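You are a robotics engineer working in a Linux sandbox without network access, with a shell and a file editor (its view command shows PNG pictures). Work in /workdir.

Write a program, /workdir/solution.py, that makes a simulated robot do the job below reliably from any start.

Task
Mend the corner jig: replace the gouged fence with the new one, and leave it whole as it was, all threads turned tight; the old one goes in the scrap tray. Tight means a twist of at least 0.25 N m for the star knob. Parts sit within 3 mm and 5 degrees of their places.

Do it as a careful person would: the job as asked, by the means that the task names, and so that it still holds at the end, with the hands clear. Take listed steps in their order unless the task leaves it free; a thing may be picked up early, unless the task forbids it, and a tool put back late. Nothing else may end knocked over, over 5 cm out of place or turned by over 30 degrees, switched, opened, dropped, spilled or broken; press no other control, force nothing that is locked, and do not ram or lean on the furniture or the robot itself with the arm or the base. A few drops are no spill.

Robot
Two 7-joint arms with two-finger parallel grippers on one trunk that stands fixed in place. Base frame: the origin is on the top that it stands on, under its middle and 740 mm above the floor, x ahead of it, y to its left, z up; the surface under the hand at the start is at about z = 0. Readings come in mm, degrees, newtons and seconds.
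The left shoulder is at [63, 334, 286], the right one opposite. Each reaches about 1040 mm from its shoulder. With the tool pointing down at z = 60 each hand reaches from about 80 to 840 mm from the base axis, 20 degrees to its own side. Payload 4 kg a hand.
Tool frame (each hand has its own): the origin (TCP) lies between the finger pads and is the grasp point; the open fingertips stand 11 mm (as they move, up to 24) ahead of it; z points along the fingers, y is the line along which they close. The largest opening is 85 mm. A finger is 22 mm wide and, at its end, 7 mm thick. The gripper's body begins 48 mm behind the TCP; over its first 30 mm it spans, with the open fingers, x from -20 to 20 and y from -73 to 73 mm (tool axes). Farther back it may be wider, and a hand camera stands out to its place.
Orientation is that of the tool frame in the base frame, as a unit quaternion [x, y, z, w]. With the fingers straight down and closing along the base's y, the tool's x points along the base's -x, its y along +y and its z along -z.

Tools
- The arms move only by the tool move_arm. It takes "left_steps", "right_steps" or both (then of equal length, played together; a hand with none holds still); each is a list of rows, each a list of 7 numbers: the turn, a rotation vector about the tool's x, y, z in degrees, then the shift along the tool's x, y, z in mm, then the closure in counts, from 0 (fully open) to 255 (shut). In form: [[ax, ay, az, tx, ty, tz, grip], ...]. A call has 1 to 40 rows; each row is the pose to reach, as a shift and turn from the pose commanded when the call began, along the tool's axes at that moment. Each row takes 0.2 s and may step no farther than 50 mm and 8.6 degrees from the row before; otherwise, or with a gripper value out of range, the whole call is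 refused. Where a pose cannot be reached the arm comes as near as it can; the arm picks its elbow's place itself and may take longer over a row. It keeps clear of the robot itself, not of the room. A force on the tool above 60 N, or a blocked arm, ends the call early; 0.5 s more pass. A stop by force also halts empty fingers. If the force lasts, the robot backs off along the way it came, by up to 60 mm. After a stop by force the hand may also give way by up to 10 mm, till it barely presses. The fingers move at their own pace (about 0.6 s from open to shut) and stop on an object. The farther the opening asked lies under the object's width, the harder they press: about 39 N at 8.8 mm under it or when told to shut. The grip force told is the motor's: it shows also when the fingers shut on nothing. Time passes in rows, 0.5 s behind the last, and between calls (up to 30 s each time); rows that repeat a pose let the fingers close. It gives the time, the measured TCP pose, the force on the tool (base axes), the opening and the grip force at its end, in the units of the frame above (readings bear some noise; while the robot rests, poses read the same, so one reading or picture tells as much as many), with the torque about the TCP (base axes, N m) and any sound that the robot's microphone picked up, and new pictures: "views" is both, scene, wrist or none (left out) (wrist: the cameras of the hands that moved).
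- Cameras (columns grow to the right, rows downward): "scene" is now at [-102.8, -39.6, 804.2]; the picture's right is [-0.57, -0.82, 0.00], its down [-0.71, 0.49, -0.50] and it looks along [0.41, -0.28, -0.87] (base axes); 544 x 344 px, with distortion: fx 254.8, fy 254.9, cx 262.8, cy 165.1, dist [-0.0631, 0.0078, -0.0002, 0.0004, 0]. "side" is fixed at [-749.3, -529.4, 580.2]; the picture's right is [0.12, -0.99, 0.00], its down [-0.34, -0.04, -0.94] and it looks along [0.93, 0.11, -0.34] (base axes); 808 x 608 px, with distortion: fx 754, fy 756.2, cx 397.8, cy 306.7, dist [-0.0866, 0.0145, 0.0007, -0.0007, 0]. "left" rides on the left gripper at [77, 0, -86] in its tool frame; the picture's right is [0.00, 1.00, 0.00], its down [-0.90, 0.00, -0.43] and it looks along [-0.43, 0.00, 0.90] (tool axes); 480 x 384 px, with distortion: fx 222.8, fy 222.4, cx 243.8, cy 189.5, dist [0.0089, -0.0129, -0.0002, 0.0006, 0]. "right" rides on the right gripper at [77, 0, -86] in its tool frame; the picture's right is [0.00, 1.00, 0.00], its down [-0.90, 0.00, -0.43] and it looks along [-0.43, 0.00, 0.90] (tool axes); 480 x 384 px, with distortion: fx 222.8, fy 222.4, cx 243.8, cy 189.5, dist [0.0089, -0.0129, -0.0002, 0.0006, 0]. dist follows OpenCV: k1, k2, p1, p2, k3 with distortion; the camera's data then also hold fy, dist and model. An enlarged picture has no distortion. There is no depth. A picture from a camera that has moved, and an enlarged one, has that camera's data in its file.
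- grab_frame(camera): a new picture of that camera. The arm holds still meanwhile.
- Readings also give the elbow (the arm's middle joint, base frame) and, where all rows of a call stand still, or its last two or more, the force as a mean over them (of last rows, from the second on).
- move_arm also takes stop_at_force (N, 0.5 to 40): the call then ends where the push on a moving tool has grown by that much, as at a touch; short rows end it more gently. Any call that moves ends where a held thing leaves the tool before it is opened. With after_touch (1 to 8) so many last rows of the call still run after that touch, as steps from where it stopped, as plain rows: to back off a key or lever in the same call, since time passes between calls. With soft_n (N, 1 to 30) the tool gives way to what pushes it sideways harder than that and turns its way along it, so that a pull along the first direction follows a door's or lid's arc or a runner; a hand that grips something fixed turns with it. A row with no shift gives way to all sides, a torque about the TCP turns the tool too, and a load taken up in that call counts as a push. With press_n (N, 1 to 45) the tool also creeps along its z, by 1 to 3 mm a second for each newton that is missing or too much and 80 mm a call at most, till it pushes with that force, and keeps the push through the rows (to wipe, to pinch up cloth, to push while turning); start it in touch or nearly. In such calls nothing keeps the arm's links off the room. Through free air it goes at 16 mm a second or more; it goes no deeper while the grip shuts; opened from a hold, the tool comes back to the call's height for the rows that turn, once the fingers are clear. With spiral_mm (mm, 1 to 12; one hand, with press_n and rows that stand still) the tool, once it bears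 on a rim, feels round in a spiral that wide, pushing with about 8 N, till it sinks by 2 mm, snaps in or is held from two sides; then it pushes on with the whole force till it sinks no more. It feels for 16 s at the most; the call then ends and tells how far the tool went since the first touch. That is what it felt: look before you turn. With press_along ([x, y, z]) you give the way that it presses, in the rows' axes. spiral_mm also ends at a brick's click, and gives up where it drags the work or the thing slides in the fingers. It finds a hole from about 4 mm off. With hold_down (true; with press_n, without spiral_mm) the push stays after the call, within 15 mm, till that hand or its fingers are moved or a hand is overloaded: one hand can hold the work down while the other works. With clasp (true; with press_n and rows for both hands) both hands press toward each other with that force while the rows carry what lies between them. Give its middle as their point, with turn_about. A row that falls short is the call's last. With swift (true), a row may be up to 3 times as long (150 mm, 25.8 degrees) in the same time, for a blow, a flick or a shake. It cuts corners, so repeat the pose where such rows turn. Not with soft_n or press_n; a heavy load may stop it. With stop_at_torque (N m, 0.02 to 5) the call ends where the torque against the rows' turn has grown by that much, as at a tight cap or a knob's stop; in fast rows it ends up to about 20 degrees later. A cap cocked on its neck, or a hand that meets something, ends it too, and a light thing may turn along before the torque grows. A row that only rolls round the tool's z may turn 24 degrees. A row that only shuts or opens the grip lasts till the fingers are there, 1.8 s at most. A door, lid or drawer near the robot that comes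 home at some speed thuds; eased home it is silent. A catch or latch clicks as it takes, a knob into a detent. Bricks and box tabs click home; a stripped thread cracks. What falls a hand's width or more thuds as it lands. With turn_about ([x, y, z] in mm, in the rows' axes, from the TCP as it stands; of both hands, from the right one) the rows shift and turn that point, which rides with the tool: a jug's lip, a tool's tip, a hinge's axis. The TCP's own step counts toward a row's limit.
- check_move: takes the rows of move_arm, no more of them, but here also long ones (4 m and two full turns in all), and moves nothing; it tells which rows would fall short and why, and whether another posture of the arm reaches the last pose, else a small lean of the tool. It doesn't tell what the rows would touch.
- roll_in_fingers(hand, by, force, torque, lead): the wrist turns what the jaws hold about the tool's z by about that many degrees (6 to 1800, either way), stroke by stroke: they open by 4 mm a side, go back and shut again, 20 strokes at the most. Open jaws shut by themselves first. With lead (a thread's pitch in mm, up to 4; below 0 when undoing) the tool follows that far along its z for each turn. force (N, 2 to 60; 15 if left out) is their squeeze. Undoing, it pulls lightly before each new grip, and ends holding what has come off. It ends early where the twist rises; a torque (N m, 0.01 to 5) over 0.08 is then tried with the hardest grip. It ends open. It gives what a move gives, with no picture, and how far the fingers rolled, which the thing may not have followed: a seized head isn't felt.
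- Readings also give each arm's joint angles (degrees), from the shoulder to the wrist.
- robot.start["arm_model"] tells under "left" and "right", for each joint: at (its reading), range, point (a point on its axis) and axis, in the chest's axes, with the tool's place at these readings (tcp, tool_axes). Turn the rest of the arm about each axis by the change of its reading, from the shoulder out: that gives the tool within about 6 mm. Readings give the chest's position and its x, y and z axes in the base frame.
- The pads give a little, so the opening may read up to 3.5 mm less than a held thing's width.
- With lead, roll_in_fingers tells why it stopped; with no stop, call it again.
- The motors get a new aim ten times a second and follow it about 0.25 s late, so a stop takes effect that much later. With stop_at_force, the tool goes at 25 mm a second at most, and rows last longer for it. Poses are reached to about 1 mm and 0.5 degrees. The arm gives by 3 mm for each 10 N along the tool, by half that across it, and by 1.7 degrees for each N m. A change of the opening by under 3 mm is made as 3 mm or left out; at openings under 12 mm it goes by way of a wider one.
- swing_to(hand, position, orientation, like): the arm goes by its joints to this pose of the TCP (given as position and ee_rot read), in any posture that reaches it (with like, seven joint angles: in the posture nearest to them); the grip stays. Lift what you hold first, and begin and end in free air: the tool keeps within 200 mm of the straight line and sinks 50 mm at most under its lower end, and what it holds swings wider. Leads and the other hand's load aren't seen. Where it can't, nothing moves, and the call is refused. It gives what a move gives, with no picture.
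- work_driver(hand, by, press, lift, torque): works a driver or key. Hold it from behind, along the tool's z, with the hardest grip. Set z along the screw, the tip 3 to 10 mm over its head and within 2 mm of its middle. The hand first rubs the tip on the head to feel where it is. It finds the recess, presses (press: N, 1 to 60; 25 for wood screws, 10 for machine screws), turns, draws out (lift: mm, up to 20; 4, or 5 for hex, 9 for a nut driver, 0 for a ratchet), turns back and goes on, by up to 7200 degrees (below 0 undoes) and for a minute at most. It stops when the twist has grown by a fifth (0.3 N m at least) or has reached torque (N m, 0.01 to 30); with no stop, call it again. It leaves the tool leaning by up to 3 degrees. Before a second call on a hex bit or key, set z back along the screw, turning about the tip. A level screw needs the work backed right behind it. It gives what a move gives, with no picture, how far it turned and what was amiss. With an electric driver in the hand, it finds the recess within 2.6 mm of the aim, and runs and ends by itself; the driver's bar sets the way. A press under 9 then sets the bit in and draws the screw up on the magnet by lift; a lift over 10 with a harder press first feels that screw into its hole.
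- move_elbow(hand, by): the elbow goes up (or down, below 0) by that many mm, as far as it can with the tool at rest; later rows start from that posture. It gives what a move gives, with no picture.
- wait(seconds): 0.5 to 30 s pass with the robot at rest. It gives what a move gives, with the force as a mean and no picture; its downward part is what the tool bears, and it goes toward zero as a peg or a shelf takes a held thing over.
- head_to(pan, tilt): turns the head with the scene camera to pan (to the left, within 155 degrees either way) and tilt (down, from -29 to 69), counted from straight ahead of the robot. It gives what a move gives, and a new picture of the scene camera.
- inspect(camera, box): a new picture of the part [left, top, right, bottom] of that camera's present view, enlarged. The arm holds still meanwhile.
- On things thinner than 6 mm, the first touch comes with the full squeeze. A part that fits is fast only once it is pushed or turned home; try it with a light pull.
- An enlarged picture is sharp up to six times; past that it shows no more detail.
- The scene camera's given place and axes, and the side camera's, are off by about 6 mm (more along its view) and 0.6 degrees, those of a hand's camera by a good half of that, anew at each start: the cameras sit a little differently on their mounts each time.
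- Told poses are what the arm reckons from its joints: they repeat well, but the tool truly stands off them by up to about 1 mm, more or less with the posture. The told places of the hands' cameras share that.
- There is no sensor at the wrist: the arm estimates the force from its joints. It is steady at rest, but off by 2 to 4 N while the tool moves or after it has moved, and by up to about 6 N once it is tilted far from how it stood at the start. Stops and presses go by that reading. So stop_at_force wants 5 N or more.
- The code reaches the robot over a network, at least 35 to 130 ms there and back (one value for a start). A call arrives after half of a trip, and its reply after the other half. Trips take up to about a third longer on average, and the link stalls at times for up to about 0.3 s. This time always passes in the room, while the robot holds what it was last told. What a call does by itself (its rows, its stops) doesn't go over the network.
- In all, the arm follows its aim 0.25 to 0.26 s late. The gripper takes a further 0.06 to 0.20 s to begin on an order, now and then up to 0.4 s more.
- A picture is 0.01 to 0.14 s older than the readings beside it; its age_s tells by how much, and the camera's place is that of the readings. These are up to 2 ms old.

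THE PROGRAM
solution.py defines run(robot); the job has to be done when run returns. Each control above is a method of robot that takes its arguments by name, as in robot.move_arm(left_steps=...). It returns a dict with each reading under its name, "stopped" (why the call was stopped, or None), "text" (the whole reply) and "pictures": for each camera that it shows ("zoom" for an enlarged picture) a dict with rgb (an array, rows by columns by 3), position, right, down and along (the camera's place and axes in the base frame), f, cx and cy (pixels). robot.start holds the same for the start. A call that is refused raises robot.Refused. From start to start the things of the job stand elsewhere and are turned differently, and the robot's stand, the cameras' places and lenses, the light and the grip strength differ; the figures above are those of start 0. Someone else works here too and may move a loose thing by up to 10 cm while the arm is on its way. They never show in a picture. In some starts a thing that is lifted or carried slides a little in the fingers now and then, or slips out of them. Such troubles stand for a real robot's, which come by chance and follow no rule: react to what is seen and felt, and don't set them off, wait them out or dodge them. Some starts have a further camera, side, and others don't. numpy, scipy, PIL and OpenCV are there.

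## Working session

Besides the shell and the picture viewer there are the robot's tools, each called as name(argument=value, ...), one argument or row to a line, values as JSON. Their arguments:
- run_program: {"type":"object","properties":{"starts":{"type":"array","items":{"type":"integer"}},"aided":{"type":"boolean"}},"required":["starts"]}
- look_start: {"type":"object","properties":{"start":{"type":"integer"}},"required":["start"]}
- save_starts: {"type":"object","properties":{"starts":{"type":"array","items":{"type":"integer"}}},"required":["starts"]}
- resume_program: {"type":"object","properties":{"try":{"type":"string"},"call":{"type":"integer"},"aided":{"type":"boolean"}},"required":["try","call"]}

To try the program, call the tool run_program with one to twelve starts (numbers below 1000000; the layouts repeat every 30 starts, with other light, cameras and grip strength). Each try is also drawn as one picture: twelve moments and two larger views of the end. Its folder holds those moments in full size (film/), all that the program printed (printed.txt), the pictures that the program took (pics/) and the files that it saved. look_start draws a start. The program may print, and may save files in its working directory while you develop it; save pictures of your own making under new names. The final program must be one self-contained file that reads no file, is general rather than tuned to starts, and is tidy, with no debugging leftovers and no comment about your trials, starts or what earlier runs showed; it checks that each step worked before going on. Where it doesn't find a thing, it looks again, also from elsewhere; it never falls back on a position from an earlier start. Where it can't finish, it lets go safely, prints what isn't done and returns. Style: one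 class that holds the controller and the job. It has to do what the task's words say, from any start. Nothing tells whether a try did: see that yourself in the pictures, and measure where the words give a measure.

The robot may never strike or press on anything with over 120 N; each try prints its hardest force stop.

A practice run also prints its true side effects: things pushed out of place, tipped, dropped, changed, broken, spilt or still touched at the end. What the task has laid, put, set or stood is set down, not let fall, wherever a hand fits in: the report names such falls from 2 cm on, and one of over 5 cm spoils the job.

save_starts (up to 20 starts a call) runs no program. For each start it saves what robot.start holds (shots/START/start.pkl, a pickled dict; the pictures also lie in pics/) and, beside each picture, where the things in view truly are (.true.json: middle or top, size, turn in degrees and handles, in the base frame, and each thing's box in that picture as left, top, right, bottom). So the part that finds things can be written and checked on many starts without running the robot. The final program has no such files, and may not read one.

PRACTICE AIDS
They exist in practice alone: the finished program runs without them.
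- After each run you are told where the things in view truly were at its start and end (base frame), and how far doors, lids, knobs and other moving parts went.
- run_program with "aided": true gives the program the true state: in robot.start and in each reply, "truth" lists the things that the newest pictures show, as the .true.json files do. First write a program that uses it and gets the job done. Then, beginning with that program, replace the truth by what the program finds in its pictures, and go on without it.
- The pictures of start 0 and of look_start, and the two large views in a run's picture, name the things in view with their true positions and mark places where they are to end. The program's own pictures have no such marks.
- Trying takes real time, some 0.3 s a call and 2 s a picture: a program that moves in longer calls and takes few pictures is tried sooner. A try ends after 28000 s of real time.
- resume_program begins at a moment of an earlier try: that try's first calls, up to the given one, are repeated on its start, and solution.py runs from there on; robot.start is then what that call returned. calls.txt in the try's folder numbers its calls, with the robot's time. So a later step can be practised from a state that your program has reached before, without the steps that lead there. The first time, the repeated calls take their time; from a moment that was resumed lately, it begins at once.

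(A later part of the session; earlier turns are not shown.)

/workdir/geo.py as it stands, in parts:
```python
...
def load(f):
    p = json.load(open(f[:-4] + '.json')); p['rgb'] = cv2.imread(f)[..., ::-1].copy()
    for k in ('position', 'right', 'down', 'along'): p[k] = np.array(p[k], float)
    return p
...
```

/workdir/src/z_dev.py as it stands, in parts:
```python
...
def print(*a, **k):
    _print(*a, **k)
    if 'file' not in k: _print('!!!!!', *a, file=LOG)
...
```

```bash
cd /workdir && sed -n 480,950p solution.py
```

```text
                for count, points in enumerate(body + brass):
                    corners = zoom * (self.project(view, apply(frame, points)) - middle) + 64
                    cv2.fillConvexPoly(shape, cv2.convexHull(np.int32(16 * corners)), int(count < len(body)), shift=4)
                shape /= 0.85 * cv2.morphologyEx(shape, cv2.MORPH_GRADIENT, np.ones((2, 2))).sum() + 1
                scores[k] += self.sample(cv2.filter2D(outflow, -1, shape, borderType=cv2.BORDER_CONSTANT), pixels)[0]
        rest, place = np.unravel_index(scores.argmax(), scores.shape)
        return scores.max(), pose(*places[place]) @ rests[rest]

    def grid_marks(self, view, guess):
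        """The plate's holes in a picture, as plate points and pixels; the guess settles which is which."""
        offsets = np.arange(-210, 210, 0.7)
        uv = np.stack(np.meshgrid(offsets, offsets), -1)
        pixels = self.project(view, apply(guess, np.dstack([uv, np.full(uv.shape[:2], PLATE_TOP)])))
        grey = cv2.GaussianBlur(self.sample(view['rgb'][..., 1], pixels), (0, 0), 1)
        clear = self.sample(view['clear'], pixels)
        dip = 1 - cv2.GaussianBlur(grey, (0, 0), 1.5) / (cv2.GaussianBlur(grey, (0, 0), 6) + 1)
        x, y = np.meshgrid(np.arange(-9, 10), np.arange(-9, 10))
        radius = np.hypot(x, y)
        ring, disc = abs(radius - 8.3) < 0.7, radius < 7.5
        dots = []
        for j, i in np.argwhere((dip > 0.12) & (dip == cv2.dilate(dip, np.ones((11, 11))))):
            window = np.s_[j - 9:j + 10, i - 9:i + 10]
            patch = grey[window]
            if patch.shape != radius.shape or clear[window].min() < 0.99:
                continue
            ground = np.median(patch[ring])
            if patch[ring].min() > 0.72 * ground > patch[9, 9] * 1.1:
                ink = disc * np.maximum(0.8 * ground + 0.2 * patch[9, 9] - patch, 0)
                dots.append(uv[j, i] + 0.7 * np.array([(ink * x).sum(), (ink * y).sum()]) / ink.sum())
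        dots = np.reshape(dots, (-1, 2))
        links = (dots[:, None] - dots).reshape(-1, 2) @ (1, 1j)
        links = links[abs(abs(links) - 25) < 2.5]
        if len(links) < 8:
            return GRID[:0], dots[:0]
        square = dots @ pose(yaw=np.degrees(np.angle((links ** 4).sum())) / 4)[:2, :2]
        phase = np.angle(np.exp(2j * np.pi / 25 * (square - GRID[0, :2])).sum(0)) * 25 / (2 * np.pi)
        shifts = phase + 25 * lattice((-5, -5, 0), (5, 5, 0), 1)[:, :2]
        matches = norm(square[:, None] - shifts[:, None, None] - GRID[:, :2], axis=3) < 4
        distance = norm(shifts, axis=1)
        dot, hole = np.nonzero(matches[np.argmax(matches.sum((1, 2)) + 2.5 * (distance < 8) - distance / 500)])
        return GRID[hole], self.project(view, apply(guess, np.c_[dots[dot], np.full(len(dot), PLATE_TOP)]))

    def fit_grid(self, views, guess, calibrate=False):
        """The plate's pose by its holes, or None. Each view may carry a small pose error of the arm,
        which is taken out of it; with calibrate, the camera's seat on the hand is found as well."""
        sightings = [(view, *self.grid_marks(view, guess)) for view in views]
        sightings = [sighting for sighting in sightings if len(sighting[1]) >= 8]
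        if len(sightings) < (3 if calibrate else 1):
            return None
        seat_spread = np.repeat([3.5, 0.35], 3) if calibrate else np.full(6, 1e-4)
        spread = np.r_[[100, 100, 30], seat_spread, np.tile(np.repeat([0.4, 0.06], 3), len(sightings))]

        def unpack(scaled):
            change = scaled * spread
            fix = self.mount_fix @ motion(change[3:6], change[6:9])
            eyes = [view['told'] @ fix @ motion(error[:3], error[3:])
                    for (view, _, _), error in zip(sightings, change[9:].reshape(-1, 6))]
            return guess @ pose(change[0], change[1], 0, change[2]), fix, eyes

        def misses(scaled):
            plate, _, eyes = unpack(scaled)
            return np.concatenate([(self.project(view, apply(plate, holes), eye) - pixels).ravel()
                                   for (view, holes, pixels), eye in zip(sightings, eyes)])

        scaled = np.zeros(len(spread))
        weights = 1.0
        for _ in range(3):
            scaled = least_squares(lambda s: np.r_[weights * misses(s) / 0.2, s], scaled, method='lm').x
            weights = 1 / np.hypot(1, misses(scaled) / 0.4)
        if np.median(abs(misses(scaled))) > 0.5:
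            return None
        plate, self.mount_fix, eyes = unpack(scaled)
        for (view, _, _), eye in zip(sightings, eyes):
            view['eye'] = eye
        return plate

    # ---------------------------------------------------------------- moving

    def send(self, steps, **options):
        """Play poses given relative to the tool's present aim. Gives the reason for a stop, or None."""
        closure = int(np.clip(round(255 * (1 - self.opening / FULL_OPEN)), 0, 255))
        rows = [[*turn_of(step).tolist(), *step[:3, 3].tolist(), closure] for step in steps]
        self.state = self.robot.move_arm(right_steps=rows, **options)
        self.check_hold()
        return self.state['stopped']

    def check_hold(self):
        if self.held and self.width() < PARTS[self.held]['width'] - 10:
            self.lose(self.let_go(), 'slipped out of the fingers')

    def let_go(self):
        name, self.held = self.held, None
        self.at[name] = self.tool() @ self.in_hand
        return name

    def set_opening(self, opening):
        self.opening = opening
        self.send([np.eye(4)])

    def follow(self, frames, **options):
        for first in range(0, len(frames), 20):
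            back, batch = inv(self.tool()), frames[first:first + 20]
            stopped = self.send([back @ frame for frame in batch], **options)
            miss = inv(batch[-1]) @ self.tool()
            if stopped or norm(miss[:3, 3]) > 8 or norm(turn_of(miss)) > 1.5:
                return stopped or 'out of reach'
        return None

    def straight(self, goal, **options):
        start = self.tool()
        step = inv(start) @ goal
        count = int(max(norm(step[:3, 3]) / 20, norm(turn_of(step)) / 7)) + 1
        return self.follow([start @ motion(step[:3, 3] * k / count, turn_of(step) * k / count)
                            for k in range(1, count + 1)], **options)

    def rise(self, by, **options):
        return self.straight(raised(self.tool(), by), **options)

    def twist(self):
        joint = self.state['right_joint angles'][6]
        return joint + wrap(twist_of(self.tool()) - joint)

    def turn_hand(self, by, lift=0.0, **options):
        """Roll the hand, anticlockwise from above, and draw it back along its axis."""
        count = int(abs(by) / 16) + 1
        steps = [pose(z=-lift * k / count, yaw=-by * k / count) for k in range(1, count + 1)]
        return self.send(steps + steps[-1:], **options)

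    def settle(self, goal, points, tolerance):
        """Bring points that ride with the tool onto their goal. The arm ignores tiny moves and lands a
        little differently each time, so it comes in afresh until its readings are close enough."""
        aim = self.tool()
        for count in range(20):
            miss = apply(self.tool(), points) - apply(goal, points)
            if norm(miss[:, :2], axis=1).max() < tolerance + 0.02 * count and abs(miss[:, 2]).max() < 1.5:
                return
            step = inv(aim) @ goal
            if self.send([step @ motion((0, 0, -2.5), (0, 0, 1.5)), step, step, step]):
                break
            error = inv(goal) @ self.tool()
            aim = goal @ motion(error[:3, 3] / (count + 2), turn_of(error) / (count + 2))
        raise InterruptedError('the hand did not come to its place')

    def obstacles(self, leave_out=()):
        solids = robot_solids() + [solid(apply(self.tool('left'), lattice((-90, -115, -400), (140, 115, 50))))]
        if self.leaflet is not None:
            solids.append(solid(apply(self.leaflet, LEAFLET)) - (0, 0, 0, 6))
        for name, frame in self.at.items():
            if name not in (self.held, self.lost, *leave_out):
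                solids += [solid(apply(frame, block)) for block in blocks(PARTS[name])]
                if name == 'plate':
                    solids += [solid(apply(frame, lattice((u - 5, v - 5, 0), (u + 5, v + 5, STUD_TOP))))
                               for u, v in STUDS]
        return solids

    def load_blocks(self):
        return [apply(self.in_hand, block) for block in blocks(PARTS[self.held], 10)] if self.held else []

    def hand_points(self):
        """The hand with its load, which may slide down in the fingers on the way."""
        load = [points + (0, 0, sag) for points in self.load_blocks() for sag in (0, SAG)]
        return np.concatenate(hand_blocks(max(self.width(), self.opening), 18) + load)

    @staticmethod
    def gaps(points, solids):
        return np.array([(points @ planes[:, :3].T + planes[:, 3]).max(1).min() for planes in solids])

    def clearance(self, points, solids):
        return self.gaps(points, solids).min()

    @staticmethod
    def in_reach(tool, nearest=252, twist=150):
        return nearest < norm(wrist_of(tool)) < 705 and abs(twist_of(tool)) < twist

    def arc(self, start, goal, spacing):
        """Poses from start to goal, swinging round the pedestal and keeping the wrist off its stop."""
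        offsets = [complex(*(frame[:2, 3] - SHOULDER[:2])) for frame in (start, goal)]
        swing = np.angle(offsets[1] / offsets[0])
        spin = twist_of(goal) - twist_of(start) + np.degrees(swing)
        spin += wrap(yaw_of(goal) - yaw_of(start) - spin)
        lean = turn_of(pose(yaw=-spin) @ goal @ inv(start))
        length = norm(goal[:3, 3] - start[:3, 3]) * 1.2
        count = int(max(length / spacing, np.hypot(spin, norm(lean)) / 7)) + 1
        frames = []
        for share in np.arange(1, count + 1) / count:
            frame = pose(yaw=share * spin) @ motion(turn=share * lean) @ start
            spot = offsets[0] * (1 + share * (abs(offsets[1] / offsets[0]) - 1)) * np.exp(1j * share * swing)
            frame[:3, 3] = (SHOULDER[0] + spot.real, SHOULDER[1] + spot.imag,
                            start[2, 3] + share * (goal[2, 3] - start[2, 3]))
            frames.append(frame)
        return frames

    def route(self, goal):
        """Corner poses of a free way from here to the goal: direct, else over things, else round them."""
        start = self.tool()
        points, solids = self.hand_points(), self.obstacles() + [BENCH]
        room = np.minimum(*(self.gaps(apply(end, points), solids) - 1 for end in (start, goal)))
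        nearest = min(250, *(norm(wrist_of(end)) - 2 for end in (start, goal)))
        stoop = min(4, *(stoop_of(end) - 3 for end in (start, goal)))

        def free(*corners):
            frames = [frame for a, b in zip(corners, corners[1:]) for frame in self.arc(a, b, 12)]
            return all(norm(wrist_of(frame)) > nearest and stoop_of(frame) > stoop
                       and all(self.gaps(apply(frame, points), solids) > np.minimum(room, margin))
                       for frame in frames[::-4] + frames)

        def at_height(frame, z):
            return raised(frame, z - frame[2, 3])

        def extend(ways, via):
            nearby = sorted(ways, key=lambda way: norm(way[-1][:3, 3] - via[:3, 3]) + 60 * len(way))
            way = next((way + [via] for way in nearby[:4] if free(way[-1], via)), None)
            ways += [way] if way else []
            return way

        heights = max(start[2, 3], goal[2, 3]) + np.array([0, 15, 30, 50, 75, 120, 190, 270])
        middle = self.arc(start, goal, 20)
        for margin in (10, 3):
            for corners in [[]] + [[at_height(start, z), at_height(goal, z)] for z in heights[:5]]:
                if free(start, *corners, goal):
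                    return [start, *corners, goal]
            trees = [[[end]] + [[end, at_height(end, z)] for z in heights if free(end, at_height(end, z))]
                     for end in (start, goal)]
            for size in np.geomspace(15, 150, 300):
                x, y, z, turn = self.chance.normal(0, size, 4)
                via = at_height(middle[self.chance.integers(len(middle))], heights[0] + abs(z))
                via = pose(x, y) @ via @ pose(yaw=turn / 2)
                if self.in_reach(via):
                    out, back = (extend(ways, via) for ways in trees)
                    if out and back:
                        return out + back[-2::-1]
        raise InterruptedError('there is no free way for the hand')

    def travel(self, goal):
        if abs(self.twist()) > 165:
            self.turn_hand(np.clip(self.twist(), -150, 150) - self.twist())
        corners = self.route(goal)
        frames = [frame for a, b in zip(corners, corners[1:]) for frame in self.arc(a, b, 30) + [b]]
        stopped = self.follow(frames)
        if stopped:
            self.rise(25, stop_at_force=14)
            raise InterruptedError(f'the hand did not arrive ({stopped})')

    def stow_left_arm(self):
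        """Draw the idle hand up and in; it tips outward on the way, so that its wrist stays within range."""
        step = inv(self.tool('left')) @ motion((218, 179, 610), (-15.5, -15.5, 0)) @ hand_pose(0, 0, 0, 0)
        rows = np.linspace(0, 1, 25)[1:, None] * np.r_[turn_of(step), step[:3, 3], 0]
        self.state = self.robot.move_arm(left_steps=rows.tolist())
        if self.state['stopped']:
            raise RuntimeError('the left arm could not be moved out of the way')

    def look_at(self, spot, height, heading, aside=0):
        """A picture of a spot, as nearly as can be from this height, heading and distance beside it."""
        points, solids = self.hand_points(), self.obstacles()
        changes = lattice((0, 0, -180), (240, 200, 165), 15)
        for lift, back, turn in changes[np.argsort(abs(changes) @ (3, 1, 0.7))]:
            frame = pose(spot[0], spot[1], height + lift, heading + turn) @ hand_pose(77 - aside - back, 0, 0, 0)
            if (aside + back < height + lift and self.in_reach(frame) and stoop_of(frame) > 7
                    and self.clearance(apply(frame, points), solids) > 12):
                self.travel(frame)
                return self.covered(self.capture(), self.tool(), self.load_blocks())
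        raise InterruptedError('there is no place to look from')

    def look_round(self, spot, stations):
        """Pictures of a spot from these heights and sides, one by one, as far as the hand can get there."""
        for height, side in stations:
            with suppress(InterruptedError):
                yield self.look_at(spot, height, bearing_of(spot) + 180 + side, aside=70)

    # ---------------------------------------------------------------- keeping track of things

    def seat(self, name):
        """Where a part belongs on the plate."""
        u, v = STUDS[name == 'near knob'] if PARTS[name] is KNOB else (0, 0)
        return self.at['plate'] @ pose(u, v, PARTS[name]['seat'])

    def middle(self, name):
        return apply(self.at[name], rim_points(PARTS[name])[0].mean(0))

    def stud_gaps(self, part, frame):
        """From the holes of a part in this pose to the studs that stand in them."""
        holes = apply(frame, [(u, v, 0) for u, v in part['holes'] or [(0, 0)]])
        gaps = (apply(self.at['plate'], [(u, v, 0) for u, v in STUDS])[:, None] - holes).reshape(-1, 3)[:, :2]
        return gaps[norm(gaps, axis=1) < 6]

    def survey(self):
        """Find the leaflet, the jig, the tray, the new fence and the bare bench."""
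        self.rise(max(0, 330 - self.tool()[2, 3]))
        views = []
        for stations in ([(-35, 430), (-5, 400), (25, 340), (55, 290)], [(40, 450), (5, 520), (-30, 550), (-65, 400)]):
            for bearing, radius in stations:
                self.travel(pose(*SHOULDER[:2], 330, bearing) @ hand_pose(radius, 0, 0, 90))
                views.append(self.capture())
            self.learn_bench_tone(views)
            self.leaflet = None
            self.leaflet = self.find_leaflet(views)
            found = [self.spot(name, views, z) for name, z in (('clamp bar', 35), ('tray', 0), ('new fence', 0))]
            if all(found) and self.leaflet is not None:
                break
        if not all(found):
            raise RuntimeError('the jig, the tray or the new fence is not to be seen')
        under_fence = self.outside(FENCE['boxes'], self.at['new fence'], self.map_xy) < 20
        self.bench = ndimage.median_filter((self.tint_map(views, 'bench', 0) > 0) | under_fence, 5)
        self.at['plate'] = levelled(self.at['clamp bar'], 0)
        for name in ('old fence', 'far knob', 'near knob'):
            self.at[name] = self.seat(name)

    def calibrate(self):
        """Measure the plate's pose and the camera's seat on the hand together, from several sides."""
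        views = []
        for u, v, z, heading in [(70, -20, 125, 95), (0, -40, 110, 180), (70, -50, 190, 260), (30, -20, 115, 325),
                                 (-30, -30, 190, 200)]:
            self.travel(self.at['plate'] @ hand_pose(u, v, z, heading))
            views.append(self.capture())
        plate = self.fit_grid(views, self.at['plate'], calibrate=True)
        if plate is None:
            self.find_plate()
            raise InterruptedError('the holes of the plate were not seen')
        self.move_plate(plate)
        for name in ('clamp bar', 'old fence', 'far knob', 'near knob'):
            self.at[name] = self.seat(name)

    def move_plate(self, plate):
        """Note the plate's new pose; what lies on it has gone along."""
        old = self.at['plate']
        for name in self.at:
            if self.outside(PLATE['boxes'], old, self.at[name][:2, 3]) < 0 and self.at[name][2, 3] > 10:
                self.at[name] = plate @ inv(old) @ self.at[name]
        self.at['plate'] = plate

    def track_plate(self, view):
        """Follow the small shifts of the loose plate. Tells whether the picture showed it."""
        plate = self.fit_grid([view], self.at['plate'])
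        if plate is None or abs(apply(plate, GRID) - apply(self.at['plate'], GRID)).max() > 8:
            return False
        self.move_plate(plate)
        return True

    def find_plate(self):
        for height, heading in ((125, 180), (125, 260), (240, 180), (240, 260), (240, 100)):
            guess = self.at['plate']
            view = self.look_at(apply(guess, (30, -30, 0)), height, yaw_of(guess) + heading, aside=40)
            plate = self.fit_grid([view], guess)
            if plate is not None:
                self.move_plate(plate)
                return
        raise RuntimeError('the plate is not to be seen')

    def confirm(self, name, views, spread=LEVEL):
        """Refine a thing's pose if the pictures show it about where it is thought to be."""
        part = PARTS[name]
        fits = [self.fit_outline(views, part, self.at[name] @ pose(yaw=turn), spread, 6 if part is KNOB else 10)
                for turn in part['turns']]
        frame, share = max(fits, key=lambda fit: fit[1])
        if share > part['sure']:
            self.at[name] = frame
        return share > part['sure']

    def guess(self, name, views, z):
        """The score and pose of the best match for a thing that lies about level at this height."""
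        part = PARTS[name]
        evidence = self.tint_map(views, part['tint'], z + part['height'] - 2)
        for other, frame in self.at.items():
            if other != name and PARTS[other].get('tint') == part['tint'] and abs(frame[2, 3] - z) < 60:
                evidence[self.outside(PARTS[other]['boxes'], frame, self.map_xy) < 3] = -1
        turns = range(-90, 90, 5) if part is TRAY else range(-180, 180, 5)
        score, frame = self.match_footprint(evidence, part['boxes'], turns)[0]
        return score, raised(frame, z)

    def spot(self, name, views, z):
        score, frame = self.guess(name, views, z)
        if score > 0.4:
            self.at[name] = frame
            self.confirm(name, views)
        return score > 0.4

    def spot_fallen(self, name, views):
        """Search the pictures for a thing that may lie on the bench, on something else or aslant."""
        part = PARTS[name]
        guesses = [self.guess(name, views, z) for z in (0, 4, PLATE_TOP, BAR['seat'], KNOB['seat'], STUD_TOP)]
        guesses = [frame for score, frame in guesses if score > 0.2]
        level, loose = (max((self.fit_outline(views, part, frame, spread, 16) for frame in guesses),
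                            key=lambda fit: fit[1], default=(None, 0)) for spread in (LEVEL, LOOSE))
        frame, share = level if level[1] > loose[1] - 0.12 else loose
        if share > part['sure']:
            self.at[name] = frame
        return share > part['sure']

    def spot_knob(self, name, views):
        """Search the pictures' dark patches for a knob, which may have tipped over; make sure from close by."""
        def masked(views):
            other = self.at['far knob' if name == 'near knob' else 'near knob']
            return [self.covered(view, other, blocks(KNOB)) for view in views]

        views = masked(views)
        dark = self.tint_map(views, 'black', 22)
        patches = ndimage.gaussian_filter(dark, 3) - 0.5 * ndimage.gaussian_filter(dark, 9)
        peaks = patches == ndimage.maximum_filter(patches, 13)
        spots = self.map_xy[peaks][np.argsort(-patches[peaks])[:7]]
        score, frame = max((self.match_knob(name, views, spot) for spot in spots), key=lambda match: match[0])
        if score < 1:
            return False
        spot = apply(frame, (0, 0, 18))
        views += masked(self.look_round(spot, [(spot[2] + 65, side) for side in (0, 90, -90)]))
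        score, frame = self.match_knob(name, views, spot[:2])
        if score > 0.28 * len(views):
            self.at[name] = frame
        return score > 0.28 * len(views)

    def lose(self, name, how):
        self.lost = name
        raise InterruptedError(f'the {name} {how}')

    def find_again(self, name):
        """Look for a thing that has been moved or has fallen, first near its last place, then all over."""
        if not self.held:
            self.rise(max(0, 115 - self.tool()[2, 3]))
            self.set_opening(FULL_OPEN)
        search = self.spot_knob if PARTS[name] is KNOB else self.spot_fallen
        for spot in (self.middle(name), self.at['plate'][:3, 3], *LOOKOUTS):
            views = []
            for view in self.look_round(spot, [(190, -50), (190, 50), (260, 0)]):
                views.append(view)
                if len(views) > 1 and search(name, views):
                    self.lost = None
                    return
        raise RuntimeError(f'the {name} is not to be seen')

    # ---------------------------------------------------------------- picking and placing

    @staticmethod
    def grips(part):
        """Tool poses in the part's axes, from the usual one to the most awkward."""
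        u, v, z = part['grip']
        (_, inner_v, end_u, _), (outer_u, end_v, inner_u, _) = part['boxes']
        places = [(abs(a - u), a, v, 0) for a in np.arange(u, end_u - 20, 15)]
        places += [(10 + inner_v - b, (outer_u + inner_u) / 2, b, 90) for b in np.arange(inner_v - 22, end_v + 15, -15)]
        grips = [(0, hand_pose(u, v, z, 180))]
        for cost, a, b, axis in places:
            for lean in (0, 12, -12, 24, -24, 30, -30, 36, -36, 45, -45):
                for heading in (axis, axis + 180):
                    tips = pose(a, b, z - 24 + 11 * abs(np.sin(np.radians(lean))))
                    grips.append((20 + cost + 1.5 * abs(lean), tips @ hand_pose(0, 0, 0, heading, lean) @ pose(z=-24)))
        return [grip for _, grip in sorted(grips, key=lambda grip: grip[0])]

    def can_grip(self, tool, part, solids, margin=3, shut=False):
        """Whether the arm gets there and up again, with nothing against the hand or between its pads."""
        half = 0 if shut else (part['width'] + FINGER_ROOM) / 2
        hand = np.concatenate(hand_blocks(2 * half, 18) + [lattice((-10, -half, 17), (10, half, 17), 3)])
        return all(self.in_reach(raised(tool, lift), 236 if part is KNOB else 252)
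                   and self.clearance(apply(raised(tool, lift), hand), solids) > margin + lift / 10
                   for lift in (0, 60))

    def knob_grips(self, frame, twist):
        """Tool poses on an upright knob's flats, in its axes; first those that roll the wrist about so far."""
        grips = [hand_pose(*KNOB['grip'], heading) for heading in range(0, 360, 60) if frame[2, 2] > 0.9]
        return sorted(grips, key=lambda grip: abs(twist_of(frame @ grip) - twist))

    def choose_grip(self, name, twist):
        """The handiest grip that has room for the fingers. A loose thing that has none is first moved."""
        tray = [solid(apply(self.at['tray'], block)) for block in blocks(TRAY_WALLS) + blocks(TRAY_FLOOR)]
        part, solids = PARTS[name], self.obstacles(leave_out=[name, 'tray']) + tray + [BENCH]
        grips = self.knob_grips(self.at[name], twist) if part is KNOB else self.grips(part)
        if self.blocked:
            self.chance.shuffle(grips)
        for margin in (3, 1.5, 0, -3):
            if margin == 0 and not len(self.stud_gaps(part, self.at[name])):
                if part is KNOB:
                    self.turn_over(name, solids)
                else:
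                    self.draw_out(name, [self.at[name] @ grip for grip in grips], solids)
```

```bash
cd /workdir && sed -n 950,1409p solution.py
```

```text
                    self.draw_out(name, [self.at[name] @ grip for grip in grips], solids)
            for grip in grips:
                if self.can_grip(self.at[name] @ grip, part, solids, margin):
                    return grip
        raise RuntimeError(f'the fingers cannot get at the {name}')

    def draw_out(self, name, tools, solids):
        """Slide a flat part under the shut fingertips to where one of these grips is free, if there is such a way."""
        part = PARTS[name]
        top = apply(self.at[name], rim_points(part)[0])
        room = min(self.clearance(top, solids), 0) - 1
        shifts = (shift for shift in sorted(lattice((-54, -54, 0), (54, 54, 0), 18), key=norm)
                  if all(self.clearance(top + shift * share, solids) > room for share in np.linspace(0, 1, 15))
                  and any(self.can_grip(pose(*shift * 0.7) @ tool, part, solids) for tool in tools[::5]))
        for shift in shifts:
            for touch in (raised(tool, part['height']) for tool in tools):
                if all(self.can_grip(end, part, solids, shut=True) for end in (touch, pose(*shift) @ touch)):
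                    self.travel(raised(touch, 40))
                    self.set_opening(0)
                    if self.straight(raised(touch, -10), stop_at_force=6):
                        down, along = np.array([(0, 0, -1), shift]) @ self.tool()[:3, :3]
                        self.send([pose(*along * share) for share in np.linspace(0.1, 1, 10)],
                                  press_n=7, press_along=down.round(4).tolist())
                    self.lose(name, 'had to be drawn into the open')

    def reach_for(self, name, twist=0):
        """Look at a thing from close by and put the open fingers round it. Gives the grip."""
        part = PARTS[name]
        self.set_opening(FULL_OPEN)
        above = raised(self.at[name] @ self.choose_grip(name, twist), 60)
        if part is KNOB:
            view = self.look_at(self.at[name][:3, 3], above[2, 3], yaw_of(above))
        else:
            self.travel(above)
            view = self.capture()
        if len(self.stud_gaps(part, self.at[name])):
            self.track_plate(view)
        if not self.confirm(name, [view]):
            self.lose(name, 'was not where it had been')
        grip = self.choose_grip(name, twist)
        goal, seen = self.at[name] @ grip, self.at[name]
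        self.opening = part['width'] + FINGER_ROOM
        self.travel(raised(goal, 30))
        self.set_opening(self.opening)
        if not self.confirm(name, [self.capture()]) or norm(self.at[name][:2, 3] - seen[:2, 3]) > 4:
            self.lose(name, 'has been moved')
        self.at[name] = seen
        self.go_down_to(name, goal)
        self.settle(goal, [(0, 0, 20)], 0.35 if part is KNOB else 0.6)
        return grip

    def go_down_to(self, name, goal):
        self.blocked = bool(self.straight(goal, stop_at_force=10))
        if self.blocked:
            self.lose(name, 'could not be reached, the fingers met something')

    def close_on(self, name):
        self.set_opening(0)
        if not -9 < self.width() - PARTS[name]['width'] < 7:
            self.set_opening(PARTS[name]['width'] + FINGER_ROOM)
            self.lose(name, 'was missed by the fingers')

    def hold(self, name, grip):
        self.held, self.laid = name, None
        self.grasp = self.in_hand = inv(grip)

    def pick(self, name):
        """Take a thing and lift it free. From the studs it is drawn off level, however it hung on them."""
        if self.held == name:
            return
        grip = self.reach_for(name)
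        self.close_on(name)
        self.hold(name, grip)
        part, start = PARTS[name], self.tool()
        underside = apply(self.at[name], np.concatenate(blocks(part)) * (1, 1, 0))[:, 2]
        lifts = [raised(start, max(CARRY_HEIGHT - underside.min(), 15))]
        gaps = self.stud_gaps(part, levelled(self.at[name], 0))
        if len(gaps):
            lifts = [pose(*gaps.mean(0)) @ levelled(self.at[name], z) @ grip
                     for z in (underside.max() + 3, max(underside.max() + 10, OVER_STUDS))]
        for lift in lifts:
            if self.straight(lift, stop_at_force=14):
                self.straight(start, stop_at_force=14)
                self.let_go()
                self.set_opening(part['width'] + FINGER_ROOM)
                self.lose(name, 'caught on something')

    def check_grip(self, view):
        """Measure how the held part sits in the fingers: it can slide and swivel between the pads."""
        tool, part = self.tool_in(view), PARTS[self.held]
        frame, share = self.fit_outline([view], part, tool @ self.grasp, BETWEEN_PADS, 15, self.grasp[:3, :3].T)
        if share > 0.5:
            self.in_hand = inv(tool) @ frame
        return share > 0.5

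    def release(self, z):
        name = self.laid = self.let_go()
        self.at[name] = levelled(self.at[name], z)
        self.set_opening(max(self.width(), PARTS[name]['width']) + 14)
        self.rise(max(35, 72 - self.tool()[2, 3]))

    def carry_to(self, place):
        """Bring what is held over a place, no higher than need be, and look at it there."""
        self.travel(raised(place @ inv(self.in_hand), CARRY_HEIGHT - place[2, 3]))
        view = self.capture()
        if PARTS[self.held] is not KNOB:
            self.check_grip(view)
        return view

    def lower_onto(self, place):
        """Lower what is held until it bears on what is there, and let go."""
        goal = place @ inv(self.in_hand)
        self.straight(raised(goal, self.tool()[2, 3] - goal[2, 3]))
        touched = self.straight(raised(goal, -6), stop_at_force=7)
        if not touched or self.tool()[2, 3] > goal[2, 3] + 11:
            self.rise(CARRY_HEIGHT - (self.tool() @ self.in_hand)[2, 3])
            self.bench &= self.outside(PARTS[self.held]['boxes'], levelled(place, 0), self.map_xy) > -6
            raise InterruptedError(f'the {self.held} did not come to rest where it should')
        self.release(place[2, 3])

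    def set_down(self, place):
        self.carry_to(place)
        self.lower_onto(place)

    def free_place(self, name):
        """The nearest bare place on the bench where the held part can lie and be taken by its usual grip."""
        part, solids = PARTS[name], self.obstacles()
        body = np.concatenate(blocks(part, 12))
        room = ndimage.distance_transform_edt(self.bench) * 3
        for other in {'new fence', 'far knob', 'near knob'} - {name}:
            beside = self.outside(PARTS[other]['boxes'], self.at[other], self.map_xy) < 45
            room[beside] = np.minimum(room[beside], 4.5)
        start = self.tool() @ self.in_hand
        places = []
        for yaw in range(0, 360, 10):
            footprint = (self.stencil(part['boxes'], yaw) < 0).astype(np.uint8)
            margin = cv2.erode(room, footprint, borderValue=0)[::2, ::2]
            xy = self.map_xy[::2, ::2][margin > 4]
            costs = (norm(xy - start[:2, 3], axis=1) + abs(wrap(yaw - yaw_of(start))) * 0.6
                     + 12 * np.maximum(20 - margin[margin > 4], 0))
            places += [(cost, x, y, yaw) for cost, (x, y) in zip(costs, xy)]
        for _, x, y, yaw in sorted(places):
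            place = pose(x, y, 0, yaw)
            tools = [place @ inv(self.in_hand), place @ hand_pose(*part['grip'], 180)]
            if (all(self.in_reach(tool, 262, 140) and self.can_grip(tool, part, solids, 6) for tool in tools)
                    and self.clearance(apply(place, body), solids) > 10):
                return place
        raise RuntimeError(f'there is no room on the bench for the {name}')

    def parking_spots(self, name):
        """Free spots for a knob: on the bench, where no part is carried over it, or else on the plate."""
        solids = self.obstacles(leave_out=['plate', name])
        for u, v, z in KNOB_PARKING:
            spot = self.at['plate'] @ pose(u, v, z)
            supported = z == PLATE_TOP or self.bench[norm(self.map_xy - spot[:2, 3], axis=2) < 28].all()
            if supported and self.clearance(spot[None, :3, 3], solids) > 24:
                yield spot

    def parking_place(self, name):
        solids = self.obstacles(leave_out=['plate'])
        for spot in self.parking_spots(name):
            for grip in self.knob_grips(spot, twist_of(self.tool())):
                if self.can_grip(spot @ grip, KNOB, solids):
                    return spot @ grip @ self.in_hand
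        raise RuntimeError(f'there is no room for the {name}')

    def put_aside(self, name):
        self.pick(name)
        self.set_down(self.parking_place(name) if PARTS[name] is KNOB else self.free_place(name))

    def plan_turn(self, name, solids):
        """A grip for a knob that the usual one cannot take, and open places to set it down with that grip.

        Best is one on two lobes from which the hand can swing it upright, or nearer to that; else any from above.
        """
        frame, spots = self.at[name], [spot[:3, 3] for spot in self.parking_spots(name)]
        on_lobes = [(pose(z=19) @ hand_pose(0, 0, 0, heading, lean) @ pose(side, 0, depth - 23), lean)
                    for side, depth in ((0, 9), (0, 4), (5, 4), (-5, 4))
                    for lean in sorted(range(-180, 181, 15), key=lambda lean: abs(abs(lean) - 30))
                    for heading in range(30, 360, 60)]
        ways = [(grip, lean - tilt * np.sign(lean)) for tilt in KNOB_TILTS for grip, lean in on_lobes]
        ways += [(inv(frame) @ hand_pose(*apply(frame, (0, 0, 18)) + (0, 0, 16), heading) @ pose(side), 0)
                 for side in (0, 7, -7) for heading in range(0, 360, 10)]
        ways = [(grip, lean) for grip, lean in ways if abs(lean) <= 60 and (frame @ grip)[2, 2] < -0.7]
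        if self.blocked:
            self.chance.shuffle(ways)
        for grip, lean in ways:
            if self.can_grip(frame @ grip, TIPPED_KNOB, solids, 1):
                places = [pose(*spot) @ resting(hand_pose(0, 0, 0, bearing_of(spot) + side, lean) @ inv(grip))
                          for spot in spots for side in (90, -90, 120, -120, 60, -60)]
                places = [place for place in places if self.can_grip(place @ grip, TIPPED_KNOB, solids, 1)]
                if places:
                    return grip, places
        return None, []

    def turn_over(self, name, solids):
        """Set a knob that has tipped over, or stands in a tight place, down in the open, if there is such a way."""
        start = self.at[name]
        grip, places = self.plan_turn(name, solids)
        if not places:
            return
        self.opening = TIPPED_KNOB['width'] + FINGER_ROOM
        self.travel(raised(start @ grip, CARRY_HEIGHT))
        self.go_down_to(name, start @ grip)
        self.close_on(name)
        self.hold(name, grip)
        self.rise(CARRY_HEIGHT, stop_at_force=14)
        for place in [*places[:4], start]:
            with suppress(InterruptedError):
                self.travel(raised(place @ grip, CARRY_HEIGHT))
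                self.lower_onto(place)
            if not self.held:
                self.lose(name, 'had to be laid down for a better grip')
        raise RuntimeError(f'the {name} could not be set down')

    # ---------------------------------------------------------------- the steps of the job

    def comes_free(self, pull):
        """Try the gripped knob with a light pull; if it holds on its thread, ease off again."""
        rest = self.tool()[2, 3]
        self.send([pose(z=-pull)] * 3)
        if self.tool()[2, 3] - rest > 1.9:
            return True
        self.send([pose(z=3)])
        return False

    def turn_back(self, twist, z):
        """Open, and roll the hand to the knob's flats that lie nearest this twist, at the knob's present height."""
        self.set_opening(KNOB['width'] + FINGER_ROOM)
        lift = z - self.tool()[2, 3]
        self.turn_hand(60 * round((twist - twist_of(self.tool())) / 60), lift if abs(lift) > 1.2 else 0)

    def unscrew(self, name):
        """Undo a knob stroke by stroke, and lift it off its stud."""
        grip = self.reach_for(name)
        bottom = self.tool()[2, 3]
        for turned in range(0, 2 * THREAD, STROKE):
            self.turn_back(0, bottom + min(turned, THREAD) / 360)
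            self.close_on(name)
            self.turn_hand(STROKE)
            if self.comes_free(3.3):
                self.hold(name, grip)
                self.wound[name] = 0
                if not self.rise(OVER_STUDS - STUD_TOP, stop_at_force=8):
                    return
                self.let_go()
                self.wound[name] = STROKE
        raise RuntimeError(f'the {name} does not come off')

    def remove_knob(self, name):
        if self.wound[name]:
            self.unscrew(name)
        self.put_aside(name)

    def in_tray(self, name):
        corners = apply(self.at[name], np.concatenate(blocks(PARTS[name])))
        return self.outside(TRAY['boxes'], self.at['tray'], corners[:, :2]).max() < 0 and corners[:, 2].max() < 30

    def scrap(self, name):
        """Lay a fence in the tray, and see that it lies there."""
        def place():
            places = [self.at['tray'] @ pose(yaw=turn) @ pose(7.5, -10, TRAY_FLOOR['height']) for turn in (0, 180)]
            return min(places, key=lambda place: abs(twist_of(place @ inv(self.in_hand))))

        if self.held:
            self.find_again('tray')
        if self.laid != name or not self.in_tray(name):
            self.pick(name)
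            view = self.carry_to(place())
            if not self.confirm('tray', [self.covered(view, self.tool(), self.load_blocks())], LEVEL / 10):
                raise InterruptedError('the tray was not where it had been')
            self.lower_onto(place())
        view = self.look_at(self.at['tray'][:3, 3], 160, yaw_of(self.tool()), aside=40)
        if not self.confirm('tray', [view]):
            self.lose('tray', 'was not where it had been')
        if not self.confirm(name, [view]) or not self.in_tray(name):
            self.lose(name, 'does not lie in the tray')

    def press_down(self, force, lowest):
        """Let what is held sink, with no move sideways, until it is that low or sinks no more."""
        for _ in range(8):
            before = self.tool()[2, 3]
            down = self.tool()[:3, :3].T @ (0, 0, -1)
            self.send([np.eye(4)] * 15, press_n=force, press_along=down.round(4).tolist())
            if before - self.tool()[2, 3] < 0.8 or (self.tool() @ self.in_hand)[2, 3] < lowest:
                break
        return (self.tool() @ self.in_hand)[2, 3]

    def held_as_usual(self):
        slip = self.in_hand @ hand_pose(*PARTS[self.held]['grip'], 180)
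        return norm(turn_of(slip)) < 8 and norm(slip[:3, 3]) < 10

    def line_up(self, name):
        """Bring the held part's holes just over the studs, judged in pictures that show it and the plate."""
        hover = STUD_TOP + 4 - PARTS[name]['seat']
        self.travel(levelled(self.seat(name), OVER_STUDS) @ inv(self.in_hand))
        for count in range(6):
            view = self.capture()
            if not self.check_grip(view) or not self.held_as_usual():
                self.put_aside(name)
                self.lose(name, 'had shifted in the fingers')
            if not self.track_plate(view):
                self.put_aside(name)
                self.find_plate()
                raise InterruptedError('the plate was not where it had been')
            error = view['eye'] @ inv(view['told'] @ self.mount_fix)
            goal = inv(error) @ raised(self.seat(name), hover) @ inv(self.in_hand)
            holes = apply(self.in_hand, [(u, v, 0) for u, v in STUDS])
            miss = apply(view['told'] @ inv(self.camera_mount), holes) - apply(goal, holes)
            if norm(miss[:, :2], axis=1).max() < 0.6 + 0.1 * count and abs(miss[:, 2]).max() < 2.5:
                break
            self.straight(goal, stop_at_force=10)
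            self.settle(goal, holes, 0.4)

    def mount(self, name):
        """Put the fence or the bar over the studs."""
        if self.laid == name and self.lies_in_place(name):
            return
        self.pick(name)
        if not self.held_as_usual():
            self.put_aside(name)
            raise InterruptedError(f'the {name} had to be laid down for a better grip')
        self.line_up(name)
        above, seat = self.tool(), PARTS[name]['seat']
        if self.press_down(8, seat + 0.3) > seat + 8:
            if not self.straight(raised(above, OVER_STUDS - STUD_TOP), stop_at_force=14):
                raise InterruptedError(f'the {name} did not go over the studs')
        self.release(seat)
        self.at[name] = self.seat(name)
        view = self.capture()
        self.track_plate(view)
        if not self.confirm(name, [view], LOOSE) or not self.lies_in_place(name):
            self.lose(name, 'does not lie in its place')
        self.at[name] = self.seat(name)

    def lies_in_place(self, name):
        corners = np.concatenate(blocks(PARTS[name]))
        return norm(apply(self.at[name], corners) - apply(self.seat(name), corners), axis=1).max() < 4

    def start_thread(self, name):
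        """Set a knob on its stud, give it a first turn under a light push, and try it with a pull."""
        if not self.held:
            self.find_plate()
        self.pick(name)
        stud = levelled(self.seat(name), STUD_TOP + 8)
        solids = self.obstacles()
        tools = sorted((stud @ hand_pose(*KNOB['grip'], heading) for heading in range(0, 360, 10)),
                       key=lambda tool: abs(twist_of(tool) - 135))
        start = next((tool for tool in tools if self.can_grip(tool, KNOB, solids)), tools[0])
        self.travel(raised(start, OVER_STUDS - stud[2, 3]))
        if self.straight(start, stop_at_force=7):
            start[2, 3] = self.tool()[2, 3] + 4
        self.settle(start, [(0, 0, 37)], 0.3)
        self.press_down(6, 0)
        self.turn_hand(-180, press_n=6)
        if self.comes_free(5.2):
            self.rise(OVER_STUDS - STUD_TOP)
            self.put_aside(name)
            raise InterruptedError(f'the {name} did not take to its thread')
        self.let_go()
        self.wound[name] = 180
        self.at[name] = self.seat(name)

    def knob_height(self, name):
        """The height at which to grip a knob, going by how far it is wound on; the pitch is 1 mm."""
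        return KNOB['seat'] + KNOB['grip'][2] + (THREAD - self.wound[name]) / 360

    def turn_tight(self, name):
        """Take a fresh grip, free of twist, and turn on slowly. Tells whether the knob bore the full twist."""
        self.set_opening(KNOB['width'] + FINGER_ROOM)
        self.close_on(name)
        return 'torque' in (self.send([pose(yaw=by) for by in range(2, 31, 2)], stop_at_torque=TIGHT) or '')

    def tighten(self, name):
        """Run a knob down its thread stroke by stroke, then turn it tight."""
        if self.wound[name]:
            self.at[name][2, 3] = self.knob_height(name) - KNOB['grip'][2]
            self.reach_for(name, twist=115)
        else:
            self.start_thread(name)
        tight = False
        while not tight and self.wound[name] < THREAD + 720:
            self.turn_back(115, self.knob_height(name))
            self.close_on(name)
            heading = yaw_of(self.tool())
            if self.turn_hand(-STROKE, stop_at_torque=0.4):
                tight = self.turn_tight(name)
            self.wound[name] += max(wrap(heading - yaw_of(self.tool())), 30)
        self.set_opening(KNOB['width'] + FINGER_ROOM)
        self.rise(30)
        if not tight or self.wound[name] < THREAD - 400:
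            self.unscrew(name)
            raise InterruptedError(f'the {name} did not run down its thread and get tight')

    def inspect(self):
        """Look the finished jig over: the bar lies level on the fence, and both knobs are down on it."""
        self.set_opening(FULL_OPEN)
        plate = self.at['plate']
        views = [self.look_at(apply(plate, (u, 20, 0)), 190, yaw_of(plate) + heading, aside=70)
                 for u, heading in ((-30, 200), (0, 110))]
        for view in views:
            self.track_plate(view)
        for name in ('far knob', 'near knob', 'clamp bar'):
            self.at[name] = self.seat(name)
            if not self.confirm(name, views, LOOSE) or norm(self.at[name][:3, 3] - self.seat(name)[:3, 3]) > 3.5:
                raise RuntimeError(f'the {name} is not seen in its place')
            views = [self.covered(view, self.seat(name), blocks(PARTS[name])) for view in views]

    def persist(self, step, *names):
        """Do a step; where something got in its way, take it up again from how things are now."""
        for _ in range(12):
            try:
                if self.lost:
                    self.find_again(self.lost)
                return step(*names)
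            except InterruptedError as trouble:
                print(f'{trouble}; trying again')
        raise RuntimeError('too many tries went wrong')

    def withdraw(self):
        """Set down whatever is still held, and take the hand up and out of the way."""
        with suppress(InterruptedError, RuntimeError, self.robot.Refused):
            if self.held:
                self.put_aside(self.held)
        with suppress(InterruptedError, self.robot.Refused):
            if self.held:
                self.rise(-self.tool()[2, 3], stop_at_force=7)
        self.held = None
        self.set_opening(min(self.width() + 14, FULL_OPEN))
        self.rise(max(0, 200 - self.tool()[2, 3]), stop_at_force=20)

    def plan(self):
        return [('clear the way', self.stow_left_arm),
                ('find the things', self.survey),
                ('measure the jig', self.calibrate),
                ('take off the far knob', self.remove_knob, 'far knob'),
                ('take off the near knob', self.remove_knob, 'near knob'),
                ('take off the clamp bar', self.put_aside, 'clamp bar'),
                ('scrap the gouged fence', self.scrap, 'old fence'),
                ('fit the new fence', self.mount, 'new fence'),
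                ('put back the clamp bar', self.mount, 'clamp bar'),
                ('tighten the near knob', self.tighten, 'near knob'),
                ('tighten the far knob', self.tighten, 'far knob'),
                ('check the work', self.inspect)]

    def run(self):
        steps = self.plan()
        try:
            while steps:
                self.persist(*steps[0][1:])
                steps.pop(0)
            print('The jig is mended and the gouged fence is in the scrap tray.')
        except (RuntimeError, self.robot.Refused) as trouble:
            print(f'Stopped: {trouble}. Not done: {", ".join(step[0] for step in steps)}.')
        finally:
            self.withdraw()


def run(robot):
    JigMender(robot).run()
```

```bash
cd /workdir && ls runs/038_start123 && sed -n 334,352p runs/038_start123/calls.txt | cut -c1-330; cat runs/038_start123/printed.txt; ls runs/038_start123/pics | sed -n 1,200p | tr '\n' ' '
```

```text
calls.txt
film
film.png
pics
printed.txt
solution.py
334 514.9 s move_arm
335 514.9 s grab_frame
336 517.1 s move_arm
337 517.1 s grab_frame
338 518.6 s move_arm
339 520.8 s move_arm
340 520.8 s grab_frame
341 522.6 s move_arm
342 523.4 s move_arm
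343 523.5 s grab_frame
344 524.9 s move_arm
345 526.0 s move_arm
346 528.2 s move_arm
347 528.3 s grab_frame
348 532.0 s move_arm
349 532.1 s grab_frame
350 539.3 s move_arm
351 539.4 s grab_frame
352 542.8 s move_arm
the near knob has been moved; trying again
the near knob could not be reached, the fingers met something; trying again
the near knob had to be laid down for a better grip; trying again
the near knob had to be laid down for a better grip; trying again
The jig is mended and the gouged fence is in the scrap tray.
000_left.json 000_left.png 000_right.json 000_right.png 000_scene.json 000_scene.png 000_side.json 000_side.png 005_right.json 005_right.png 008_right.json 008_right.png 010_right.json 010_right.png 012_right.json 012_right.png 015_right.json 015_right.png 017_right.json 017_right.png 020_right.json 020_right.png 022_right.json 022_right.png 025_right.json 025_right.png 028_right.json 028_right.png 032_right.json 032_right.png 155_right.json 155_right.png 163_right.json 163_right.png 167_right.json 167_right.png 278_right.json 278_right.png 285_right.json 285_right.png 288_right.json 288_right.png 296_right.json 296_right.png 303_right.json 303_right.png 306_right.json 306_right.png 313_right.json 313_right.png 319_right.json 319_right.png 323_right.json 323_right.png 326_right.json 326_right.png 332_right.json 332_right.png 334_right.json 334_right.png 339_right.json 339_right.png 343_right.json 343_right.png 349_right.json 349_right.png 352_right.json 352_right.png 355_right.json 355_right.png 362_right.json 362_right.png 364_right.json 364_right.png 371_right.json 371_right.png 373_right.json 373_right.png 375_right.json 375_right.png 379_right.json 379_right.png 381_right.json 381_right.png 384_right.json 384_right.png 387_right.json 387_right.png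 391_right.json 391_right.png 394_right.json 394_right.png 396_right.json 396_right.png 398_right.json 398_right.png 401_right.json 401_right.png 403_right.json 403_right.png 411_right.json 411_right.png 413_right.json 413_right.png 415_right.json 415_right.png 417_right.json 417_right.png 420_right.json 420_right.png 423_right.json 423_right.png 437_right.json 437_right.png 439_right.json 439_right.png 442_right.json 442_right.png 444_right.json 444_right.png 447_right.json 447_right.png 449_right.json 449_right.png 464_right.json 464_right.png 466_right.json 466_right.png 468_right.json 468_right.png 470_right.json 470_right.png 473_right.json 473_right.png 475_right.json 475_right.png 479_right.json 479_right.png 482_right.json 482_right.png 565_right.json 565_right.png 568_right.json 568_right.png 572_right.json 572_right.png 663_right.json 663_right.png 665_right.json 665_right.png 
```

```bash
cd /workdir && cat runs/038_start116/printed.txt; ls runs/038_start116/pics | grep png | tr '\n' ' '; cat mont.py | head -40; wc -l runs/038_start116/calls.txt
```

```text
the far knob did not come to rest where it should; trying again
the new fence was not where it had been; trying again
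The jig is mended and the gouged fence is in the scrap tray.
000_left.png 000_right.png 000_scene.png 000_side.png 005_right.png 008_right.png 010_right.png 012_right.png 015_right.png 017_right.png 020_right.png 022_right.png 025_right.png 028_right.png 032_right.png 151_right.png 157_right.png 165_right.png 168_right.png 282_right.png 290_right.png 293_right.png 300_right.png 308_right.png 311_right.png 317_right.png 324_right.png 328_right.png 332_right.png 334_right.png 339_right.png 342_right.png 348_right.png 355_right.png 360_right.png 364_right.png 367_right.png 370_right.png 378_right.png 385_right.png 389_right.png 391_right.png 394_right.png 398_right.png 484_right.png 487_right.png 490_right.png 576_right.png 578_right.png import sys,cv2,numpy as np
def montage(files,cols,scale=1.0,out='v/m.png',labels=None):
    ims=[cv2.imread(f) if isinstance(f,str) else f for f in files]
    h=max(i.shape[0] for i in ims); w=max(i.shape[1] for i in ims)
    h=int(h*scale);w=int(w*scale)
    rows=(len(ims)+cols-1)//cols
    M=np.zeros((rows*h,cols*w,3),np.uint8)
    for k,i in enumerate(ims):
        i=cv2.resize(i,None,fx=scale,fy=scale,interpolation=cv2.INTER_AREA if scale<1 else cv2.INTER_CUBIC)[:h,:w].copy()
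        lab=labels[k] if labels else (files[k] if isinstance(files[k],str) else str(k))
        cv2.putText(i,str(lab)[-40:],(3,14),0,0.45,(0,255,255),1)
        M[k//cols*h:k//cols*h+i.shape[0],k%cols*w:k%cols*w+i.shape[1]]=i
    cv2.imwrite(out,M)
if __name__=='__main__':
    montage(sys.argv[4:],int(sys.argv[2]),float(sys.argv[3]),sys.argv[1])
527 runs/038_start116/calls.txt
```

```bash
cd /workdir && python3 - <<'E'
import json,numpy as np
for n in (332,334,339,343,349):
    j=json.load(open(f'runs/038_start123/pics/{n}_right.json'))
    print(n,{k:(np.round(v,2).tolist() if isinstance(v,list) else v) for k,v in j.items() if k in('position','right','down','along','age_s')})
print()
for n in (32,151,157,165):
    j=json.load(open(f'runs/038_start116/pics/{n:03d}_right.json'))
    print(n,{k:(np.round(v,2).tolist() if isinstance(v,list) else v) for k,v in j.items() if k in('position','right','down','along','age_s')})
E
python3 mont.py v/m1.png 3 1.3 runs/038_start123/pics/{332,334,339,343,349,352}_right.png
python3 mont.py v/m2.png 3 1.3 runs/038_start116/pics/{151,157,165}_right.png; sed -n 146,168p runs/038_start116/calls.txt
```

```text
332 {'position': [428.4, -382.3, 189.9], 'right': [-0.71, -0.71, -0.0], 'down': [-0.64, 0.64, 0.43], 'along': [-0.3, 0.3, -0.9], 'age_s': 0.035}
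334 {'position': [428.1, -384.0, 169.6], 'right': [-0.71, -0.7, -0.0], 'down': [-0.63, 0.64, 0.43], 'along': [-0.3, 0.31, -0.9], 'age_s': 0.037}
339 {'position': [428.9, -384.8, 169.8], 'right': [-0.72, -0.7, -0.0], 'down': [-0.63, 0.65, 0.43], 'along': [-0.3, 0.31, -0.9], 'age_s': 0.053}
343 {'position': [429.4, -384.8, 169.6], 'right': [-0.72, -0.7, 0.0], 'down': [-0.63, 0.64, 0.44], 'along': [-0.31, 0.31, -0.9], 'age_s': 0.054}
349 {'position': [429.0, -384.5, 162.3], 'right': [-0.71, -0.7, -0.0], 'down': [-0.63, 0.64, 0.44], 'along': [-0.3, 0.31, -0.9], 'age_s': 0.034}

32 {'position': [507.2, -358.9, 198.3], 'right': [0.26, -0.96, 0.0], 'down': [-0.87, -0.24, 0.43], 'along': [-0.42, -0.11, -0.9], 'age_s': 0.031}
151 {'position': [447.8, -572.0, 167.8], 'right': [0.97, -0.26, -0.0], 'down': [-0.23, -0.87, 0.43], 'along': [-0.11, -0.42, -0.9], 'age_s': 0.039}
157 {'position': [408.2, -533.4, 166.7], 'right': [0.97, -0.26, -0.0], 'down': [-0.23, -0.87, 0.43], 'along': [-0.11, -0.42, -0.9], 'age_s': 0.041}
165 {'position': [276.5, -348.5, 229.5], 'right': [0.97, 0.26, -0.0], 'down': [0.24, -0.87, 0.43], 'along': [0.11, -0.41, -0.9], 'age_s': 0.029}
146 232.1 s move_arm
147 233.1 s move_arm
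148 234.1 s move_arm
149 235.8 s move_arm
150 238.2 s move_arm
151 239.4 s move_arm
152 240.2 s move_arm
153 241.2 s move_arm
154 243.6 s move_arm
155 244.8 s move_arm
156 247.2 s move_arm
157 248.3 s move_arm
158 249.1 s move_arm
159 251.0 s move_arm
160 253.4 s move_arm
161 254.6 s move_arm
162 257.0 s move_arm
163 258.2 s move_arm
164 259.0 s move_arm
165 260.6 s move_arm
166 262.9 s move_arm
167 264.2 s move_arm
168 266.6 s move_arm
```

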